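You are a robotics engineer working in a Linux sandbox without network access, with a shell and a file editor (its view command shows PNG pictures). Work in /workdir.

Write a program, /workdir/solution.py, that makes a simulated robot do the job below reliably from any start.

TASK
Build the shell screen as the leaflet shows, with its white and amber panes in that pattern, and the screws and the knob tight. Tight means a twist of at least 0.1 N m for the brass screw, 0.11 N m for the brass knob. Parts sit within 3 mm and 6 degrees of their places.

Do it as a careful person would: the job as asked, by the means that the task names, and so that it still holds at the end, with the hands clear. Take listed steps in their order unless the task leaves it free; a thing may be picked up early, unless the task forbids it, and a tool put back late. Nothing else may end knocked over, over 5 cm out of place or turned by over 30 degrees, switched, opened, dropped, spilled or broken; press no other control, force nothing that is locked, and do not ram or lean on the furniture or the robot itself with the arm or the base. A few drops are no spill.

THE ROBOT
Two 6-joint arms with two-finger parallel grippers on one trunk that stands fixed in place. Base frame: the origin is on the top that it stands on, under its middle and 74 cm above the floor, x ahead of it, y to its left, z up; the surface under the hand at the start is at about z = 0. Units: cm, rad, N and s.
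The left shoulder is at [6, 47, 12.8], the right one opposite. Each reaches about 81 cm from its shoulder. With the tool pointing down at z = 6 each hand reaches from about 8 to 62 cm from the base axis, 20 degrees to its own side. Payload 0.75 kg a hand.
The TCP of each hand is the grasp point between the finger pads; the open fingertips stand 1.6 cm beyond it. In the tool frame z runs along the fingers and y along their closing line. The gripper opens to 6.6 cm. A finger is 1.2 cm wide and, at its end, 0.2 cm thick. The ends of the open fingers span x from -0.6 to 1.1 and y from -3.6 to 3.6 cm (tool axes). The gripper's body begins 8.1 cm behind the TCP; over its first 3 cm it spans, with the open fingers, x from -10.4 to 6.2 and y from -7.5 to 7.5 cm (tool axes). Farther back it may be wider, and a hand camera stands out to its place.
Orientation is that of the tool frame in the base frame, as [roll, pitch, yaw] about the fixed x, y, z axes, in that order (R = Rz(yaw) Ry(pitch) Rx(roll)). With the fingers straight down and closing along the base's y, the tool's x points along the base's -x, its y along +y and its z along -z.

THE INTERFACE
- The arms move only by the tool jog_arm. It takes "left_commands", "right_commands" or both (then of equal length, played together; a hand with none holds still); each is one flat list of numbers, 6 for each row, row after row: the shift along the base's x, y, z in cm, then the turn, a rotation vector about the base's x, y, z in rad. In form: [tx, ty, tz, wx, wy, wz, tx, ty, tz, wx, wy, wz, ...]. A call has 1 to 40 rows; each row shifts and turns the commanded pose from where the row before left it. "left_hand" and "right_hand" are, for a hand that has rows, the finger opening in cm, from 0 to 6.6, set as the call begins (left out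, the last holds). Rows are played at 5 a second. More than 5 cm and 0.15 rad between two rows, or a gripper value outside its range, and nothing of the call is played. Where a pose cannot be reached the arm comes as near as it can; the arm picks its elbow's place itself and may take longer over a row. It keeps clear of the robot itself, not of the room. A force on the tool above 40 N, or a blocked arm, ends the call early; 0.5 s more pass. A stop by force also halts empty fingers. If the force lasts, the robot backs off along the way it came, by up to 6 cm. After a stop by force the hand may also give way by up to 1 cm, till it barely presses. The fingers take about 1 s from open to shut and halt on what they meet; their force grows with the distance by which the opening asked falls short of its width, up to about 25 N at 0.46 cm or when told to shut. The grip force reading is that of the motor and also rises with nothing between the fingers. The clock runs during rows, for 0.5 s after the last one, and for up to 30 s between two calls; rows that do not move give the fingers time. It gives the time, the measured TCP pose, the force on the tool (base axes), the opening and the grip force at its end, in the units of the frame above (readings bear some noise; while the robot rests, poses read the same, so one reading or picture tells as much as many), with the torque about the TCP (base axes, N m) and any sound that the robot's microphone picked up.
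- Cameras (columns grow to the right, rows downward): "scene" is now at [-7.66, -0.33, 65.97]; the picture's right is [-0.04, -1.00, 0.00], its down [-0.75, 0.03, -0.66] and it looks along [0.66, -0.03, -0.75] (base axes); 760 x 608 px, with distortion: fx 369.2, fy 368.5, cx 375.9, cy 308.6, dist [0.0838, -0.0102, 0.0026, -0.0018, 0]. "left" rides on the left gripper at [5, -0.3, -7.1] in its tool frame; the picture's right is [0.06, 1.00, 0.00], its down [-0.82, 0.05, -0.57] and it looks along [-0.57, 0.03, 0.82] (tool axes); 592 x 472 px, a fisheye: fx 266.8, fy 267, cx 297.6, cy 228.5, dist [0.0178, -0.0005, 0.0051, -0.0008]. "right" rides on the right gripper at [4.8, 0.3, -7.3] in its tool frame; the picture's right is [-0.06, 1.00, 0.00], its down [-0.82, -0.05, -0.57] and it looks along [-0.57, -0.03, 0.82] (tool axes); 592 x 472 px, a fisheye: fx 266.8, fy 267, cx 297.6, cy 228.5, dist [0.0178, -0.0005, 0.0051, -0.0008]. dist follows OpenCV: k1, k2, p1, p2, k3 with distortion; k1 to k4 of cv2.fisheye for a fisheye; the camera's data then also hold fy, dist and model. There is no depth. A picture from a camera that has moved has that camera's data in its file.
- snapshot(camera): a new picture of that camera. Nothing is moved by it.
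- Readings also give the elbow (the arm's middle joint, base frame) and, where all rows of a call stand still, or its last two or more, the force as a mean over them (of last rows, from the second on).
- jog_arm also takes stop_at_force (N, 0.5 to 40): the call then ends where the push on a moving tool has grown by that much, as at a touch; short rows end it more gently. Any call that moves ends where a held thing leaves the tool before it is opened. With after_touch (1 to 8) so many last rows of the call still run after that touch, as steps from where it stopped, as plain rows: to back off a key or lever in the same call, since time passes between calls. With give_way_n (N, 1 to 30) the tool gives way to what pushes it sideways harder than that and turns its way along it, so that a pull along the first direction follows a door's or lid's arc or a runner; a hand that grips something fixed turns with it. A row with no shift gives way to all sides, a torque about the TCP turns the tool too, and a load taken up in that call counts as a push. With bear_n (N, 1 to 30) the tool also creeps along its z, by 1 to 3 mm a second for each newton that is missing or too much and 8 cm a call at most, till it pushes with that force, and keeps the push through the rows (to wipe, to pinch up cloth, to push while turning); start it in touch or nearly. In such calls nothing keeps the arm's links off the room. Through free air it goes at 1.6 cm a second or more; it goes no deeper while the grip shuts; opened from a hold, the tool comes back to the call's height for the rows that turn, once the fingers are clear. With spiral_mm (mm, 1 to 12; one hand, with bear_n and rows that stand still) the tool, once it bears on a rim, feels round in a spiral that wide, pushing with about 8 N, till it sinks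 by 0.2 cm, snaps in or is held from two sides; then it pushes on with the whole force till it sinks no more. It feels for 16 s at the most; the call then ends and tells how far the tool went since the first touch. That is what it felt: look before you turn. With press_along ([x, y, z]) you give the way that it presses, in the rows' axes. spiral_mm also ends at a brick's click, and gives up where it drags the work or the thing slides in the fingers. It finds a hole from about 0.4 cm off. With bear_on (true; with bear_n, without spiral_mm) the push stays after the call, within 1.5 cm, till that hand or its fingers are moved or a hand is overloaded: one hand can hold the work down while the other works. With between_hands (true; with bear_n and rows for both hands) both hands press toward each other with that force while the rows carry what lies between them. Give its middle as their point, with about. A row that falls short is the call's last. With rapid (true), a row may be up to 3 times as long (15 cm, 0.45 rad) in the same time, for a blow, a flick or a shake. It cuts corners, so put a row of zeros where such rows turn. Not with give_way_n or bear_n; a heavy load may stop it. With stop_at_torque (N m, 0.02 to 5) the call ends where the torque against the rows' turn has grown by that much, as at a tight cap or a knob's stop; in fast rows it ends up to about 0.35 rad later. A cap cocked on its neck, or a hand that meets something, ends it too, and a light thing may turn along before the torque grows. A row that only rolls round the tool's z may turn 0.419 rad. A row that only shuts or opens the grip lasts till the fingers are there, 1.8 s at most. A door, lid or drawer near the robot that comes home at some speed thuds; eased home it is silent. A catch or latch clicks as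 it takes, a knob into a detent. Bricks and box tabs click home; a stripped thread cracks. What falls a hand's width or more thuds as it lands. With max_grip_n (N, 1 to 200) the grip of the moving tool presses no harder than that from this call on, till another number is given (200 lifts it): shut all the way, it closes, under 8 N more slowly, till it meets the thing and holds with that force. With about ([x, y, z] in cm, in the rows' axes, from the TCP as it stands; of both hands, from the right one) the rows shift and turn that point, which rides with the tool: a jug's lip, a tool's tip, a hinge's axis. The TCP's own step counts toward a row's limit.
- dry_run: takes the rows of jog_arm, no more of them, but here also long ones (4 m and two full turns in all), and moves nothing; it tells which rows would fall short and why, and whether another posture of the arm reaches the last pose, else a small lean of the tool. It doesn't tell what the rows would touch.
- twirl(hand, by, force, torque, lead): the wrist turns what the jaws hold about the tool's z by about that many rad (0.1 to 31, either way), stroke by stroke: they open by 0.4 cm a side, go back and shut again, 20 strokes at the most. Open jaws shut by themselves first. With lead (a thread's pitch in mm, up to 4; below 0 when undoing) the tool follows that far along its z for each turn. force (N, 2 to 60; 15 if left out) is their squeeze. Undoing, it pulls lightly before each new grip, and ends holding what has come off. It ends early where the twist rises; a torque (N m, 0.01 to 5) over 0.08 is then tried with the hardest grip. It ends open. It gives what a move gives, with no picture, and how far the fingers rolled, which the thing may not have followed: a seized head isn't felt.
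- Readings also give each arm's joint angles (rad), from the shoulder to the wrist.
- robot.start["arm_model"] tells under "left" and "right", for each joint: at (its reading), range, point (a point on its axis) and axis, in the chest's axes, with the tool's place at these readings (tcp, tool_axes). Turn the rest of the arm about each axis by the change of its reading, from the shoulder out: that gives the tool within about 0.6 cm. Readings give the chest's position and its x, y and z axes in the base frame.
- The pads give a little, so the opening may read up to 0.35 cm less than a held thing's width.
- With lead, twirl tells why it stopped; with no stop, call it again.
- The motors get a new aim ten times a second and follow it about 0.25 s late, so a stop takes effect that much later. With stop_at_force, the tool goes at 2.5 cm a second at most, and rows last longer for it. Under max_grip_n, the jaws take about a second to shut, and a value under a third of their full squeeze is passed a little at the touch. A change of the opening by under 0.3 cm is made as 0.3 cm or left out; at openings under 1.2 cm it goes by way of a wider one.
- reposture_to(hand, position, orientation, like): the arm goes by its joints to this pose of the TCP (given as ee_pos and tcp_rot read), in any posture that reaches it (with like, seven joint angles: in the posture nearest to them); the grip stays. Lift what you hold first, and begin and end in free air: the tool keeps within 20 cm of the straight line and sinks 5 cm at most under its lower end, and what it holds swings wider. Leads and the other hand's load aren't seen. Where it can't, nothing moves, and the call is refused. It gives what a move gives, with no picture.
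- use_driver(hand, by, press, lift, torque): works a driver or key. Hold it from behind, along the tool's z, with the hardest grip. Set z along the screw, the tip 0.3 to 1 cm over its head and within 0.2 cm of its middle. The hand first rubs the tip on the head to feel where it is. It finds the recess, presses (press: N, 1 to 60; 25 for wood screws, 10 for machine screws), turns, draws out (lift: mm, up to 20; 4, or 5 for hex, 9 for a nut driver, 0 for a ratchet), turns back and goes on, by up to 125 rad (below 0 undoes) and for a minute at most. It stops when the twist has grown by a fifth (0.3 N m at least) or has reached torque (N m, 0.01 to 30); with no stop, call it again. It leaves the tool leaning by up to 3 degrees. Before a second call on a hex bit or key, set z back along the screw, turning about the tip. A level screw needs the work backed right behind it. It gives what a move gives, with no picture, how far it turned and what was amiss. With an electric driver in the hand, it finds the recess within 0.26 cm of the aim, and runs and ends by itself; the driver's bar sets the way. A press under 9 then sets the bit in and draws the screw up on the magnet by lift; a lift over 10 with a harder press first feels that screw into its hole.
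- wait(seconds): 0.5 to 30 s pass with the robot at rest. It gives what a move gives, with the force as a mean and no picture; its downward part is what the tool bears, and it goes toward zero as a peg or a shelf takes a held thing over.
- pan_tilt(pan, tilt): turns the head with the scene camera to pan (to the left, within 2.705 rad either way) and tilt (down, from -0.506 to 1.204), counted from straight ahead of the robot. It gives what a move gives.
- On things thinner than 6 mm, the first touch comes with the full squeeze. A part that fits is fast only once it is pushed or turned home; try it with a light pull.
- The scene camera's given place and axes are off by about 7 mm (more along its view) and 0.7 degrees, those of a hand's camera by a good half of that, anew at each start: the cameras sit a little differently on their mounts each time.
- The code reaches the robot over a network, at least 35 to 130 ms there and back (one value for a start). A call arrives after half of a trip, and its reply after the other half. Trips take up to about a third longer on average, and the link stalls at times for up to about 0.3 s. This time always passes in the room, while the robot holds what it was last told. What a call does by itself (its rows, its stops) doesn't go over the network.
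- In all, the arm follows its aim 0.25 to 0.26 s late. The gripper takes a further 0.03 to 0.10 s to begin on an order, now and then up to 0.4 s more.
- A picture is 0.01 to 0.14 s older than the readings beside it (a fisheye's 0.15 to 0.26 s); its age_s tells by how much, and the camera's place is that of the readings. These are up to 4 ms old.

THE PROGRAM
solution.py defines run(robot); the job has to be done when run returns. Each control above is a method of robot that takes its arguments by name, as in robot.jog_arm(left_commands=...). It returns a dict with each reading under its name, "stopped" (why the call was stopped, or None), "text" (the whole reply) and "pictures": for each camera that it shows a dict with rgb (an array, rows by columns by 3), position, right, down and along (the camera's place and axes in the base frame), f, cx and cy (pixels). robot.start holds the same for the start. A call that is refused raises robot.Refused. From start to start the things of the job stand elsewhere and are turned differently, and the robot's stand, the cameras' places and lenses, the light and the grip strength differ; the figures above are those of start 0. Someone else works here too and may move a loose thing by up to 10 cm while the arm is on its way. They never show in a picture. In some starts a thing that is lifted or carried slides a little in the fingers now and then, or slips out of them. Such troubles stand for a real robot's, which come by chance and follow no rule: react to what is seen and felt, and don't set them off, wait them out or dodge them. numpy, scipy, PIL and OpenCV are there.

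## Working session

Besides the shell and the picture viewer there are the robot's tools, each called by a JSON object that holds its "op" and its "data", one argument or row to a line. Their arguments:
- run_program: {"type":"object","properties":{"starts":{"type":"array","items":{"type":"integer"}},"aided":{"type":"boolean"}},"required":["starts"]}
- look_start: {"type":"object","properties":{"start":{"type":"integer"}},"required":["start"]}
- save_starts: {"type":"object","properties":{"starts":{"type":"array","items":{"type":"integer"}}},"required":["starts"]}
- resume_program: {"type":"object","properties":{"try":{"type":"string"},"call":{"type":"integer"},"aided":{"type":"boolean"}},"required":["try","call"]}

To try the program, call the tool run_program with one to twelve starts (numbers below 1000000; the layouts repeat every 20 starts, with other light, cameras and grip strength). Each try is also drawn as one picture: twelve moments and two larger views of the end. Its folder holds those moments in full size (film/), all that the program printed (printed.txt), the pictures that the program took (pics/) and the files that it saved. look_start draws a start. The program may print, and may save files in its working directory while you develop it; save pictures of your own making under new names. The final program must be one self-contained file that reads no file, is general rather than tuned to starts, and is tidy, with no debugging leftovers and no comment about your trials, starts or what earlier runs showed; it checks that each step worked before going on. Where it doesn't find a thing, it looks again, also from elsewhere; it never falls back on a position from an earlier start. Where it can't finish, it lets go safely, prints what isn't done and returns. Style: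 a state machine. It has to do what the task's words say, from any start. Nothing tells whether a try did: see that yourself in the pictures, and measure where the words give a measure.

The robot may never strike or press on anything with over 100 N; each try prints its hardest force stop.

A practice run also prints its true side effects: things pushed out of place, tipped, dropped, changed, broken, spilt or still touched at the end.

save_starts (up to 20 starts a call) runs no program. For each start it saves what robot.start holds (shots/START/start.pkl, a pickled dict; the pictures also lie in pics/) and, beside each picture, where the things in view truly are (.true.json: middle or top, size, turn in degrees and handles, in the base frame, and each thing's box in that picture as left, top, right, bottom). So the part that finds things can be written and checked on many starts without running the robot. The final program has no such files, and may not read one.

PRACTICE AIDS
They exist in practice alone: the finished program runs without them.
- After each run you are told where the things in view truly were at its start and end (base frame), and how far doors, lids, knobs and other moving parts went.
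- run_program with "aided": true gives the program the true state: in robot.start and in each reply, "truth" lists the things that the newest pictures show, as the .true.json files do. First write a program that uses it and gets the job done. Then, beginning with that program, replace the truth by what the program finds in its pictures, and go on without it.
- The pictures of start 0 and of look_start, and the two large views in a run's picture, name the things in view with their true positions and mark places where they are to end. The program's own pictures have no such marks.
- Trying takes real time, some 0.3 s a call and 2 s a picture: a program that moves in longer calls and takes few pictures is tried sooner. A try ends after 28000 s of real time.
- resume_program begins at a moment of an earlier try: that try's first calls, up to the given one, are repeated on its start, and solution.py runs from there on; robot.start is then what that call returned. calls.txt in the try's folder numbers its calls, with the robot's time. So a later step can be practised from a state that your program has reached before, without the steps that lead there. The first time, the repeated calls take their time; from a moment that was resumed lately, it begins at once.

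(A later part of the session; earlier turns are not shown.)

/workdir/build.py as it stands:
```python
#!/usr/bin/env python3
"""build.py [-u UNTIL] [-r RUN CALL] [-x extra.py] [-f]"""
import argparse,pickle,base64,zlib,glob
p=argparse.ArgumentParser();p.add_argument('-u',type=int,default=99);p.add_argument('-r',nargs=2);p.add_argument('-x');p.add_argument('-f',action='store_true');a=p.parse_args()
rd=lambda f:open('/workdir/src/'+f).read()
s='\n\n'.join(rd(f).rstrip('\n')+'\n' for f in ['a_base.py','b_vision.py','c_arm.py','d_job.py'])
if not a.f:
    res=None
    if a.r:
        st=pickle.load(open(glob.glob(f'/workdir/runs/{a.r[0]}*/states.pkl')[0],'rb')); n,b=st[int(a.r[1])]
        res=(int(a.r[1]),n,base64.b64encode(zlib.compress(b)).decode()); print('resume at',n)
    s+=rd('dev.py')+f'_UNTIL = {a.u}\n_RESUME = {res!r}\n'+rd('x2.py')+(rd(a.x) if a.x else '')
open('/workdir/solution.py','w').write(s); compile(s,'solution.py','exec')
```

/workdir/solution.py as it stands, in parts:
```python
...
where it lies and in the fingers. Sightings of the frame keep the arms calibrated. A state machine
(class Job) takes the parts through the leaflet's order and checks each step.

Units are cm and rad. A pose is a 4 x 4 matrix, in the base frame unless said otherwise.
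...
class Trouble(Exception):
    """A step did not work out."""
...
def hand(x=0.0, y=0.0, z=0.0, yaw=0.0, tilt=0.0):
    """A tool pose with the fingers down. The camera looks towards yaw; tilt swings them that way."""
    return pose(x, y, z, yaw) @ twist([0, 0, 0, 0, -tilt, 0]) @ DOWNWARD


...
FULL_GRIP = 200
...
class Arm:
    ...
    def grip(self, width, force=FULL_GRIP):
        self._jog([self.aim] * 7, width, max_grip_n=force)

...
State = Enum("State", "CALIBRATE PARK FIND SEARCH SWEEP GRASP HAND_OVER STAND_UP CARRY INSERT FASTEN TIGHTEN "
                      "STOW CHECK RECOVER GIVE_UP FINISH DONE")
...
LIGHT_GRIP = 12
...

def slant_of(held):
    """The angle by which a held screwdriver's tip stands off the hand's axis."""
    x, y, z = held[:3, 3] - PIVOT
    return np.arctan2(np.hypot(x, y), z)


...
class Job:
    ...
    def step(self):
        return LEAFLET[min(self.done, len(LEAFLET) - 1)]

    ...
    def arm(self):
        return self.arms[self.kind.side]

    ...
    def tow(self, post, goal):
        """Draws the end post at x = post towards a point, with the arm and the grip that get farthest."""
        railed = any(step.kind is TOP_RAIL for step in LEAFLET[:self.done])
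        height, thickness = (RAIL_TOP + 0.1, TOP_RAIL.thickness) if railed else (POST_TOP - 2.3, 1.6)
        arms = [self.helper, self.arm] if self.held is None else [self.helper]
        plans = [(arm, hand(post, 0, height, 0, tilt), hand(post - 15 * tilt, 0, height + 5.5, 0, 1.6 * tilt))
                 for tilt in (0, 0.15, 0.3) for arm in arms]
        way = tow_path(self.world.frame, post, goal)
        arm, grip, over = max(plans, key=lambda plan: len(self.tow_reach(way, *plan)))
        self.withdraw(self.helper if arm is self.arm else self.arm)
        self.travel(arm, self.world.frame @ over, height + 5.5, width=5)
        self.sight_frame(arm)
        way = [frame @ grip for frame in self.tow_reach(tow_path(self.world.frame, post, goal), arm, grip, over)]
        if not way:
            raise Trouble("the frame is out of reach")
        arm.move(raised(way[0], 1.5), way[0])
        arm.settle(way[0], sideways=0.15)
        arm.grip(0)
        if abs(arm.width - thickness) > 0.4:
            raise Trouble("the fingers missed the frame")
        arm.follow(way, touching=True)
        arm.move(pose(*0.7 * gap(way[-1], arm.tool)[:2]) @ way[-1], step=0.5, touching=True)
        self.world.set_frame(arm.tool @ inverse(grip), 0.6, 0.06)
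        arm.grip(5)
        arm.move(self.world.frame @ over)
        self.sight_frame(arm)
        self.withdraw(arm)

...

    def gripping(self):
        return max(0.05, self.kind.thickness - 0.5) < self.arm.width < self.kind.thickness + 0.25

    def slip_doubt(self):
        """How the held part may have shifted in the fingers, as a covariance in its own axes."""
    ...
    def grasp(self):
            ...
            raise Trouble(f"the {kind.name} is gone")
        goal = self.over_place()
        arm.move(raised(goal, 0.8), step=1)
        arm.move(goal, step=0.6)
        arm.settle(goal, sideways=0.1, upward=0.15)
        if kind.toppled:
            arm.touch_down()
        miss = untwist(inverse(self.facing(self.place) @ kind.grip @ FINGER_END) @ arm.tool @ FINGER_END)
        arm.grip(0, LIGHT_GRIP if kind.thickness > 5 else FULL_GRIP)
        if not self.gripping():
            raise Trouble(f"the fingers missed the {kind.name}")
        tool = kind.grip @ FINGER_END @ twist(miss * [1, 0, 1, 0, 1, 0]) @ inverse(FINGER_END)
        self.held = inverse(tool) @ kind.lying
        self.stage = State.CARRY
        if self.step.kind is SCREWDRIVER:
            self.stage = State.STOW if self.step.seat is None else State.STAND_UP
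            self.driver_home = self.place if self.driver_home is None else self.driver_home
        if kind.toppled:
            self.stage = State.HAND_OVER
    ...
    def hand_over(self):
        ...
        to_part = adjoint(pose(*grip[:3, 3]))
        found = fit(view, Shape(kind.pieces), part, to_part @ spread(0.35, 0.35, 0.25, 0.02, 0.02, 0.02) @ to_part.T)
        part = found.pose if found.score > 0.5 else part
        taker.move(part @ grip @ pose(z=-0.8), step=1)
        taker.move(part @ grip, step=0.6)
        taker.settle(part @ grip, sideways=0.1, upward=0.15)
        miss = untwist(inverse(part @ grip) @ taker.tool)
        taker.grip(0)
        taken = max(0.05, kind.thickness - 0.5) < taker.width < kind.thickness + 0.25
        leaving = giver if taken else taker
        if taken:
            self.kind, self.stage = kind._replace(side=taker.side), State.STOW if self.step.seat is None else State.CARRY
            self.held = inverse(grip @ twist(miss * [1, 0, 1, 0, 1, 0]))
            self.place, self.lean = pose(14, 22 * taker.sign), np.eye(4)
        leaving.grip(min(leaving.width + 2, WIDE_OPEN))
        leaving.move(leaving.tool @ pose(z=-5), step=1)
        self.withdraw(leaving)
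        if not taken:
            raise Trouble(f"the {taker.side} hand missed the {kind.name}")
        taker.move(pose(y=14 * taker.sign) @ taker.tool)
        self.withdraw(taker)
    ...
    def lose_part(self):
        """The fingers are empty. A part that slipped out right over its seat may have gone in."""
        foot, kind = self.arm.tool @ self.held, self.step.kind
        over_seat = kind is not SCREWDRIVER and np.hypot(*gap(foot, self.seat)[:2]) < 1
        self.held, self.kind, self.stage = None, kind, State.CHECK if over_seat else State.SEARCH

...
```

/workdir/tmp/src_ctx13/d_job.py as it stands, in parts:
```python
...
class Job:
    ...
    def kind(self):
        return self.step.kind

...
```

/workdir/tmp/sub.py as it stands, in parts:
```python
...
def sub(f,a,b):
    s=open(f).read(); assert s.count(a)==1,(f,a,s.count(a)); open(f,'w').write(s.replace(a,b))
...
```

```bash
cd /workdir && cat src/dev.py | head -90; cat src/x2.py; tail -40 runs/050_start1/printed.txt
```

```text
# ============================ DEV ONLY ============================
import pickle as _pk, time as _time, traceback as _tb, base64 as _b64, zlib as _zl
np.set_printoptions(precision=2, suppress=True, linewidth=200)
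_LAST = []; _LOG = []; _TRUTH = {}; _N = [0]; _FITS = []; _T0 = _time.time()
def P(m):
    e = Rotation.from_matrix(m[:3, :3]).as_euler('xyz', degrees=True)
    return f"({m[0,3]:.2f},{m[1,3]:.2f},{m[2,3]:.2f}|{e[0]:.1f},{e[1]:.1f},{e[2]:.1f})"
def H(m): return P(m @ DOWNWARD)
def D(d): return f"[{d[0]:.2f} {d[1]:.2f} {d[2]:.2f}|{np.degrees(d[3]):.1f} {np.degrees(d[4]):.1f} {np.degrees(d[5]):.1f}]"
class _Spy:
    def __init__(s, robot): s._r = robot; s.start = robot.start; s.Refused = robot.Refused; s.last = robot.start
    def __getattr__(s, name):
        f = getattr(s._r, name)
        def call(**kw):
            r = f(**kw); _N[0] += 1
            if name != 'snapshot' and name != 'dry_run':
                s.last = r
                extra = [l for l in r['text'].split('\n') if not l.startswith(('left', 'right', 'time_s', 'chest', 'head pan'))]
                extra = [l for l in extra if not l.startswith('stops so far') and l != r['stopped']]
                if extra or r['stopped']: print('   #%d' % _N[0], name, 'STOP' if r['stopped'] else '', (r['stopped'] or '')[:110], ' / '.join(extra)[:300])
            if r.get('truth'): _TRUTH['t'] = r['truth']
            return r
        return call
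_fit0, _align0, _view0, _follow0 = fit, align_edges, View.__init__, Arm.follow
_Rec = namedtuple('_Rec', 'n picture marks camera')
def _vinit(s, picture, camera):
    _view0(s, picture, camera); s.n = _N[0]; s.marks = []; _FITS.append(_Rec(s.n, dict(picture, rgb=cv2.imencode('.png', picture['rgb'])[1]), s.marks, camera))
View.__init__ = _vinit
def align_edges(view, edges, place, guess, covariance):
    f = _align0(view, edges, place, guess, covariance)
    view.marks.append((None, view.project(carry(f.pose, edges.points)).astype(np.float32), f.score)); _LAST.append((f, view.marks[-1]))
    return f
def fit(view, shape, guess, covariance, others=()):
    _LAST.clear(); f = _fit0(view, shape, guess, covariance, others)
    drop = [id(m) for g, m in _LAST if g is not f]; view.marks[:] = [m for m in view.marks if id(m) not in drop]
    name = next((k for k, v in globals().items() if v is shape.pieces or (isinstance(v, Stand) and v.shape is shape)), None) or getattr(shape, 'name', len(shape.pieces))
    if view.fisheye or _VERB: print(f'   #{view.n} fit {name} score {f.score:.2f} at {P(f.pose)} moved {D(untwist(inverse(guess) @ f.pose))} sd {D(np.sqrt(np.diag(f.covariance)))}')
    _LOG.append(dict(n=view.n, camera=view.camera.copy(), hidden=np.packbits(view.hidden), name=name, shape=(shape.pieces, getattr(shape, 'cover', ())), guess=guess, cov=covariance, others=[(s.pieces, getattr(s, 'cover', ()), p) for s, p in others], pose=f.pose, score=f.score))
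    return f
_shape0 = Shape.__init__
def _sinit(s, pieces, cover=()): _shape0(s, pieces, cover); s.cover = cover
Shape.__init__ = _sinit
_VERB = 0
def _follow(s, path, **kw):
    try: _follow0(s, path, **kw)
    finally:
        r = s.robot.last
        print(f"   #{_N[0]} {s.side} -> {H(path[-1])} err {D(gap(s.tool, path[-1]))} F {r[s.side + '_ft_force']} w {s.width} {'T' if kw.get('touching') else ''}")
Arm.follow = _follow
def _tr(name):
    return [(t['centre'], t['yaw'], t['tilt']) for t in _TRUTH.get('t', []) if name in t['name']]
def _tz(arm):
    r = arm.robot.last
    return -Rotation.from_euler('xyz', r[arm.side + '_tcp_rot']).as_matrix()[:, 2] @ r[arm.side + '_torque']
def _after(cls, name, show):
    f = getattr(cls, name)
    def g(s, *a, **kw):
        n = _N[0]; r = f(s, *a, **kw); print(f'   #{_N[0]} {name}', show(s, a, kw, r, _N[0] - n)); return r
    setattr(cls, name, g)
def _foot(j):
    m = inverse(j.seat) @ j.arm.tool @ j.held
    return f"foot {m[0,3]:.2f} {m[1,3]:.2f} {j.foot() - j.kind.entry:.2f} rot {np.degrees(untwist(m)[3:])} held {j.held[:3, 3]} {_tr(j.kind.name.replace('screwdriver', 'screw')) if j.kind.twist else ''}"
_after(Job, 'sight_both', lambda j, a, kw, r, n: _foot(j))
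_after(Job, 'aim', lambda j, a, kw, r, n: f'{np.array(a[0])} calls {n} ' + _foot(j))
_after(Job, "find_held", lambda j, a, kw, r, n: f"held {P(DOWNWARD @ j.held)} " + (str(_tr("driver")) if j.kind is SCREWDRIVER else ""))
_after(Job, 'choose_berths', lambda j, a, kw, r, n: {k: P(v) for k, v in j.berths.items()})
_after(Job, 'drive', lambda j, a, kw, r, n: f'{r} ' + _foot(j))
_after(Arm, 'dip', lambda s, a, kw, r, n: f"{a[0]:.2f} {H(s.tool)} F {s.robot.last[s.side + '_ft_force']}")
_after(Arm, 'grip', lambda s, a, kw, r, n: f"{a} w {s.width} force {s.robot.last[s.side + '_grip_force']}")
_after(Arm, 'roll', lambda s, a, kw, r, n: f"{a[:2]} {kw} -> {r} at {s.joints[ROLL]:.2f} Tz {_tz(s):.3f} {H(s.tool)} w {s.width} {_tr('screw') + _tr('knob') if a[0] < 0 else ''}")
_ff0 = Arm.fit_fingers
def _ff(s, c):
    try: return _ff0(s, c)
    finally: print('   fingers', s.side, 'score %.2f' % _FITS[-1].marks[-1][2], D(untwist(inverse(s.given_mount) @ s.mount)))
Arm.fit_fingers = _ff
def _dump():
    pics = {}
    for v in _FITS:
        pics[v.n] = dict(v.picture, marks=v.marks, camera=v.camera)
    _pk.dump((pics, _LOG), open('fits.pkl', 'wb'))
    print('calls', _N[0], 'real', round(_time.time() - _T0))
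def _pool(name): return [next(s.kind for s in LEAFLET if s.kind.name == name), *LIES[name], DRIVER_BY_SHAFT]
def _state(job):
    for a in job.arms.values(): a.robot = None
    r = job.robot; job.robot = job.world.robot = None
    cls = (Job, Arm, Calibration, Kinematics, Shape)
    def enc(o):
        if isinstance(o, cls): return ('obj', type(o).__name__, {k: enc(v) for k, v in vars(o).items() if not (type(o) is Calibration and k == 'arms')})
        if isinstance(o, Kind):
            pool = _pool(o.name)
            return ('kind', o.name, next(i for i, k in enumerate(pool) if k.grip is o.grip), o.side, [k.stand is o.stand for k in pool].count(True) == 0, o is job.step.kind)
        if isinstance(o, dict): return {k: enc(v) for k, v in o.items()}
        if type(o) in (list, tuple): return type(o)(enc(v) for v in o)
        if isinstance(o, Enum): return ('enum', o.name)
        return o
    b = _pk.dumps(enc(job))
    job.robot = job.world.robot = r
    for a in job.arms.values(): a.robot = r
    return b
def _restore(b, robot):
    def dec(o):
        if type(o) is tuple and o and isinstance(o[0], str) and o[0] == 'obj':
            x = object.__new__(globals()[o[1]]); x.__dict__.update({k: dec(v) for k, v in o[2].items()}); return x
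        if type(o) is tuple and o and isinstance(o[0], str) and o[0] == 'enum': return State[o[1]]
        if type(o) is tuple and o and isinstance(o[0], str) and o[0] == 'kind':
            k = _pool(o[1])[o[2]]
            return k if o[5] else k._replace(side=o[3], stand=Stand(k.stand.footprint) if o[4] else k.stand)
        if isinstance(o, dict): return {k: dec(v) for k, v in o.items()}
        if type(o) in (list, tuple): return type(o)(dec(v) for v in o)
        return o
    job = dec(_pk.loads(b)); job.robot = job.world.robot = robot; job.world.arms = job.arms
    for a in job.arms.values(): a.robot = robot
    if not hasattr(job, 'kind'): job.kind, job.lean = job.step.kind, np.eye(4)
    return job
_STATES = {}
def _wrap_state(name):
    f = getattr(Job, name)
    def g(job):
        if job.done >= _UNTIL: return State.DONE
        _STATES[_N[0]] = (name, _state(job))
        print(f'== #{_N[0]} t={job.robot.last["time_s"]:.0f} {name.upper()} step {job.done} {LEAFLET[min(job.done, len(LEAFLET) - 1)].kind.name} frame {P(job.world.frame)}')
        return f(job)
    setattr(Job, name, g)
for _s in State:
    if hasattr(Job, _s.name.lower()): _wrap_state(_s.name.lower())
def run(robot):
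    robot = _Spy(robot)
    try:
        if _RESUME:
            _N[0], name, b = _RESUME
            job = _restore(_zl.decompress(_b64.b64decode(b)), robot)
            _after_resume(job)
            job.run(State[name.upper()])
        else: Job(robot).run()
    except Exception: _tb.print_exc(file=__import__('sys').stdout)
    _pk.dump(_STATES, open('states.pkl', 'wb'))
    _dump()
def _after_resume(job): pass
   #266 fit DRIVER score 0.51 at (19.58,-14.78,19.13|-0.2,-8.6,-179.5) moved [0.22 -0.02 0.03|0.6 -1.8 1.3] sd [0.02 0.02 0.02|0.2 0.1 2.2]
   #266 fit DRIVER score 0.53 at (19.61,-14.76,18.99|0.8,-9.4,176.6) moved [-0.98 -0.05 0.11|0.8 8.9 -2.6] sd [0.02 0.02 0.02|0.2 0.2 2.1]
   #266 fit DRIVER score 0.46 at (19.59,-14.75,18.74|0.3,-11.1,-179.5) moved [-2.17 -0.06 0.35|1.2 18.6 1.1] sd [0.02 0.03 0.04|0.2 0.3 2.1]
   #266 fit DRIVER score 0.40 at (17.08,-14.72,20.00|-3.4,-31.6,-176.1) moved [-0.47 -0.08 0.33|-0.2 9.5 3.9] sd [0.08 0.03 0.01|0.3 0.7 3.3]
   #266 fit DRIVER score 0.34 at (16.08,-14.73,20.72|-0.9,-40.6,179.5) moved [-0.34 -0.07 0.32|-0.4 12.1 0.1] sd [0.12 0.03 0.01|0.3 0.9 3.7]
   #266 fit DRIVER score 0.22 at (15.66,-14.72,20.49|-1.1,-51.0,179.9) moved [-1.42 -0.08 0.17|-0.4 13.1 0.3] sd [0.17 0.03 0.02|0.4 1.3 4.5]
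   #266 fit DRIVER score 0.10 at (14.36,-14.79,22.55|-5.5,-73.7,-174.6) moved [-0.18 -0.01 -0.03|0.4 1.8 1.6] sd [0.19 0.04 0.04|0.5 1.3 4.6]
   #266 fit DRIVER score 0.15 at (13.63,-14.77,23.99|163.3,-83.9,15.1) moved [0.17 -0.03 -0.39|-0.9 -8.8 -1.8] sd [0.11 0.04 0.05|0.5 0.7 3.8]
   #266 fit DRIVER score 0.16 at (13.52,-14.82,24.28|-169.9,-82.7,-10.2) moved [-0.76 0.01 -0.30|0.4 1.3 1.2] sd [0.13 0.04 0.06|0.4 0.7 3.7]
   #266 fit DRIVER score 0.18 at (13.38,-15.06,24.78|-174.5,-80.0,-3.5) moved [-1.52 0.23 -0.18|2.5 10.0 0.3] sd [0.13 0.03 0.07|0.5 0.7 3.3]
   #266 fit SHAFT score 0.78 at (19.62,-14.80,18.99|1.2,-9.3,176.5) moved [-0.01 0.03 0.00|0.3 0.1 -0.1] sd [0.05 0.03 0.06|0.4 0.9 1.2]
   #266 find_held held (-0.17,0.00,-6.10|1.8,-9.8,176.8) [([19.8, -14.8, 23.8], 174.0, 75)]
   #267 roll (2.85, 0.3) {} -> False at 2.84 Tz 0.017 (19.77,-14.96,25.11|0.2,0.5,-94.2) w 2.84 
   #268 roll (0, 0.3) {} -> False at 0.01 Tz 0.012 (19.87,-14.88,25.11|-0.2,-0.9,67.5) w 2.84 
   #269 fit DRIVER score 0.55 at (19.83,-14.92,19.13|1.7,-8.5,-116.2) moved [0.04 0.01 0.10|-0.2 0.4 -0.5] sd [0.02 0.02 0.02|0.2 0.2 1.2]
   #269 fit DRIVER score 0.54 at (19.83,-14.93,19.17|1.4,-8.4,-115.7) moved [0.06 0.01 0.13|-0.5 0.6 0.0] sd [0.02 0.02 0.02|0.2 0.2 2.1]
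   #269 fit DRIVER score 0.58 at (19.78,-14.92,19.18|0.4,-8.3,-115.1) moved [1.39 0.04 0.12|-0.8 -12.5 0.8] sd [0.02 0.02 0.01|0.2 0.1 2.1]
   #269 fit DRIVER score 0.54 at (19.84,-14.92,19.17|1.2,-8.2,-116.9) moved [0.21 0.02 0.12|-0.8 -0.9 -1.2] sd [0.02 0.02 0.01|0.2 0.1 2.0]
   #269 fit DRIVER score 0.59 at (19.82,-14.90,19.17|0.6,-8.2,-115.9) moved [-0.92 -0.06 0.35|-1.9 10.5 -0.3] sd [0.02 0.02 0.01|0.2 0.1 2.1]
   #269 fit DRIVER score 0.31 at (18.88,-17.00,19.52|3.4,-31.8,-119.9) moved [0.19 -0.08 -0.04|-1.8 -1.9 -3.0] sd [0.09 0.04 0.03|0.4 0.8 3.2]
   #269 fit DRIVER score 0.34 at (18.65,-17.37,18.76|3.2,-33.4,-119.9) moved [-1.15 -0.23 -0.65|-2.9 8.0 -2.9] sd [0.09 0.04 0.03|0.2 0.6 3.7]
   #269 fit DRIVER score 0.23 at (18.45,-18.19,20.23|6.8,-45.5,-121.7) moved [-0.72 -0.06 0.09|-1.8 7.1 -3.2] sd [0.15 0.04 0.02|0.4 1.3 3.8]
   #269 fit DRIVER score 0.21 at (18.19,-18.67,20.54|5.3,-53.9,-118.3) moved [-1.32 -0.15 0.16|-1.4 10.5 -0.3] sd [0.19 0.04 0.02|0.4 1.4 4.4]
   #269 fit DRIVER score 0.10 at (17.77,-19.92,22.61|13.1,-74.5,-124.4) moved [-0.08 0.01 -0.08|0.1 1.2 0.1] sd [0.15 0.03 0.03|0.5 1.1 4.5]
   #269 fit DRIVER score 0.19 at (17.57,-20.42,23.92|140.7,-82.6,107.0) moved [0.10 0.03 -0.25|-0.8 -8.2 -1.3] sd [0.13 0.03 0.06|0.5 0.8 3.8]
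   #269 fit DRIVER score 0.17 at (17.29,-20.48,24.39|165.0,-81.9,82.0) moved [-0.66 -0.25 -0.21|-2.0 1.1 1.3] sd [0.15 0.03 0.08|0.5 0.8 3.7]
   #269 fit DRIVER score 0.13 at (17.67,-20.17,26.47|169.1,-66.3,80.8) moved [0.26 0.04 -0.12|0.2 -2.8 -1.9] sd [0.15 0.02 0.09|0.4 0.9 3.4]
   #269 fit SHAFT score 0.78 at (19.81,-14.92,19.17|0.6,-8.3,-115.9) moved [0.02 -0.01 -0.00|-0.1 -0.1 0.0] sd [0.05 0.02 0.06|0.4 0.8 1.2]
   #269 find_held held (-0.21,0.02,-5.96|0.5,-9.2,176.6) []
   RESULT [0.21 0.02 5.96] slant 0.036
   #270 right -> (31.88,-35.00,8.93|0.0,17.3,171.5) err [0.11 0.08 0.08|0.6 -0.2 0.0] F [-1.4, 0.5, -2.7] w 2.84 
   #271 right -> (31.88,-35.00,6.83|0.0,17.3,171.5) err [0.08 0.11 0.03|0.1 -0.0 -0.1] F [0.9, 0.9, -2.9] w 2.84 
   #272 grip (0, 12) w 2.84 force 13.7
   #273 right -> (31.88,-35.00,5.93|0.0,17.3,171.5) err [0.11 0.02 0.11|0.2 -0.4 0.0] F [-0.3, 0.6, 0.5] w 2.84 T
   #274 right -> (28.20,-34.45,2.30|0.0,0.0,171.5) err [0.20 0.09 0.01|0.3 -0.3 0.1] F [2.8, 2.7, 0.8] w 2.84 T
   #275 grip (4.8,) w 4.82 force 0.1
   #276 right -> (28.39,-34.42,8.31|-0.2,0.2,171.5) err [-0.06 0.03 -0.02|-0.0 0.0 0.0] F [-1.6, 0.4, -1.4] w 4.82 
   #277 right -> (22.00,-31.00,26.00|0.0,-0.0,34.4) err [-0.21 -0.08 -0.03|0.6 -0.4 0.0] F [0.1, -0.4, -2.0] w 4.82 
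== #277 t=742 FINISH step 5 screwdriver frame (34.32,2.07,-0.00|0.0,0.0,-21.7)
calls 277 real 883
```

```bash
cd /workdir; cat tmp/sum.sh
```

```text
#!/bin/bash
# sum.sh RUN : troubles, sounds, drives
for d in /workdir/runs/$1*; do echo "--- $d $(tail -1 $d/printed.txt)"; grep -nE "^[A-Z_]+:|heard|^Not done|Traceback|Error|STOP" $d/printed.txt | grep -v "torque grew" | cut -c1-170; grep -E " drive " $d/printed.txt | awk '{printf "%s:%s ", $1, $3} END {print ""}'; done
```

```bash
cd /workdir && cp -r src tmp/src_ctx16a && cat > tmp/e1.py <<'EOF'
exec(open('/workdir/tmp/sub.py').read())
sub(J, '''def slant_of(held):''', '''def grips(arm, kind):
    """Whether shut fingers stand as far apart as they would on a part. The pads give a little."""
    return max(0.05, 0.85 * kind.thickness - 0.35) < arm.width < kind.thickness + 0.25


def slant_of(held):''')
sub(J, '''    def gripping(self):
        return max(0.05, self.kind.thickness - 0.5) < self.arm.width < self.kind.thickness + 0.25

''', '')
s = open(J).read()
s = s.replace('''        arm.grip(0, LIGHT_GRIP if kind.thickness > 5 else FULL_GRIP)
        if not self.gripping():''', '''        arm.grip(0, LIGHT_GRIP if kind.thickness > 5 else FULL_GRIP)
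        if not grips(arm, kind):''')
s = s.replace('''            arm.grip(0)
            if not self.gripping():
                raise Trouble(f"the fingers missed the {kind.name}")''', '''            arm.grip(0)
            if not grips(arm, kind):
                raise Trouble(f"the fingers missed the {kind.name}")''')
s = s.replace('''            if not self.gripping():
                self.lose_part()''', '''            if not grips(self.arm, self.kind):
                self.lose_part()''')
open(J, 'w').write(s)
sub(J, '''        taken = max(0.05, kind.thickness - 0.5) < taker.width < kind.thickness + 0.25
''', '''        taken = grips(taker, kind)
''')
sub(J, '''            self.kind, self.stage = kind._replace(side=taker.side), State.STOW if self.step.seat is None else State.CARRY
''', '''            self.kind = kind._replace(side=taker.side)
            self.stage = State.STOW if self.step.seat is None else State.CARRY
''')
sub(A, '''(class Job) takes the parts through the leaflet's order and checks each step.
''', '''(class Job) takes the parts through the leaflet's order and checks each step. A part that was moved
or has fallen is searched for, picked up as it lies and, if need be, set upright in the other hand.
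''')
EOF
python3 tmp/e1.py && grep -n "gripping" src/*.py tmp/x9b.py; ./build.py -f && awk 'length > 120 {print FILENAME": "FNR": "length}' solution.py; python3 -m pyflakes solution.py 2>&1 | head; wc solution.py; cat tmp/sub.py
```

```text
python3.13: No module named pyflakes
 1783 10192 88048 solution.py
A,B,C,J='src/a_base.py','src/b_vision.py','src/c_arm.py','src/d_job.py'
def sub(f,a,b):
    s=open(f).read(); assert s.count(a)==1,(f,a,s.count(a)); open(f,'w').write(s.replace(a,b))
def between(f,a,b,new):
    s=open(f).read(); i=s.index(a); j=s.index(b,i); open(f,'w').write(s[:i]+new+s[j:])
```

```bash
cd /workdir && cat > tmp/unused.py <<'EOF'
import ast, collections, re
src = open('/workdir/solution.py').read()
tree = ast.parse(src)
loads = collections.Counter(); stores = set(); attr_loads = collections.Counter(); attr_stores = set(); defs = set()
for n in ast.walk(tree):
    if isinstance(n, ast.Name):
        if isinstance(n.ctx, ast.Load): loads[n.id] += 1
        else: stores.add(n.id)
    elif isinstance(n, ast.Attribute):
        if isinstance(n.ctx, ast.Load): attr_loads[n.attr] += 1
        else: attr_stores.add(n.attr)
    elif isinstance(n, (ast.FunctionDef, ast.ClassDef)): defs.add(n.name)
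print('names', [s for s in stores if not loads[s] and not attr_loads[s]])
print('attrs', [s for s in attr_stores if not attr_loads[s]])
print('defs', [s for s in defs if not loads[s] and not attr_loads[s]])
for f in ast.walk(tree):
    if isinstance(f, ast.FunctionDef):
        l = {n.id for n in ast.walk(f) if isinstance(n, ast.Name) and isinstance(n.ctx, ast.Load)}
        s = {n.id for n in ast.walk(f) if isinstance(n, ast.Name) and not isinstance(n.ctx, ast.Load)} | {a.arg for a in f.args.args}
        u = s - l - {'self', '_'}
        if u: print(f.name, u)
EOF
python3 tmp/unused.py; ./build.py
```

```text
names ['FOREARM', '_']
attrs []
defs ['park', 'search', 'grasp', '__init__', 'stow', 'give_up', 'calibrate', 'find', 'sweep', 'check', 'hand_over', 'stand_up', 'tighten', 'finish', 'fasten', 'recover']
```

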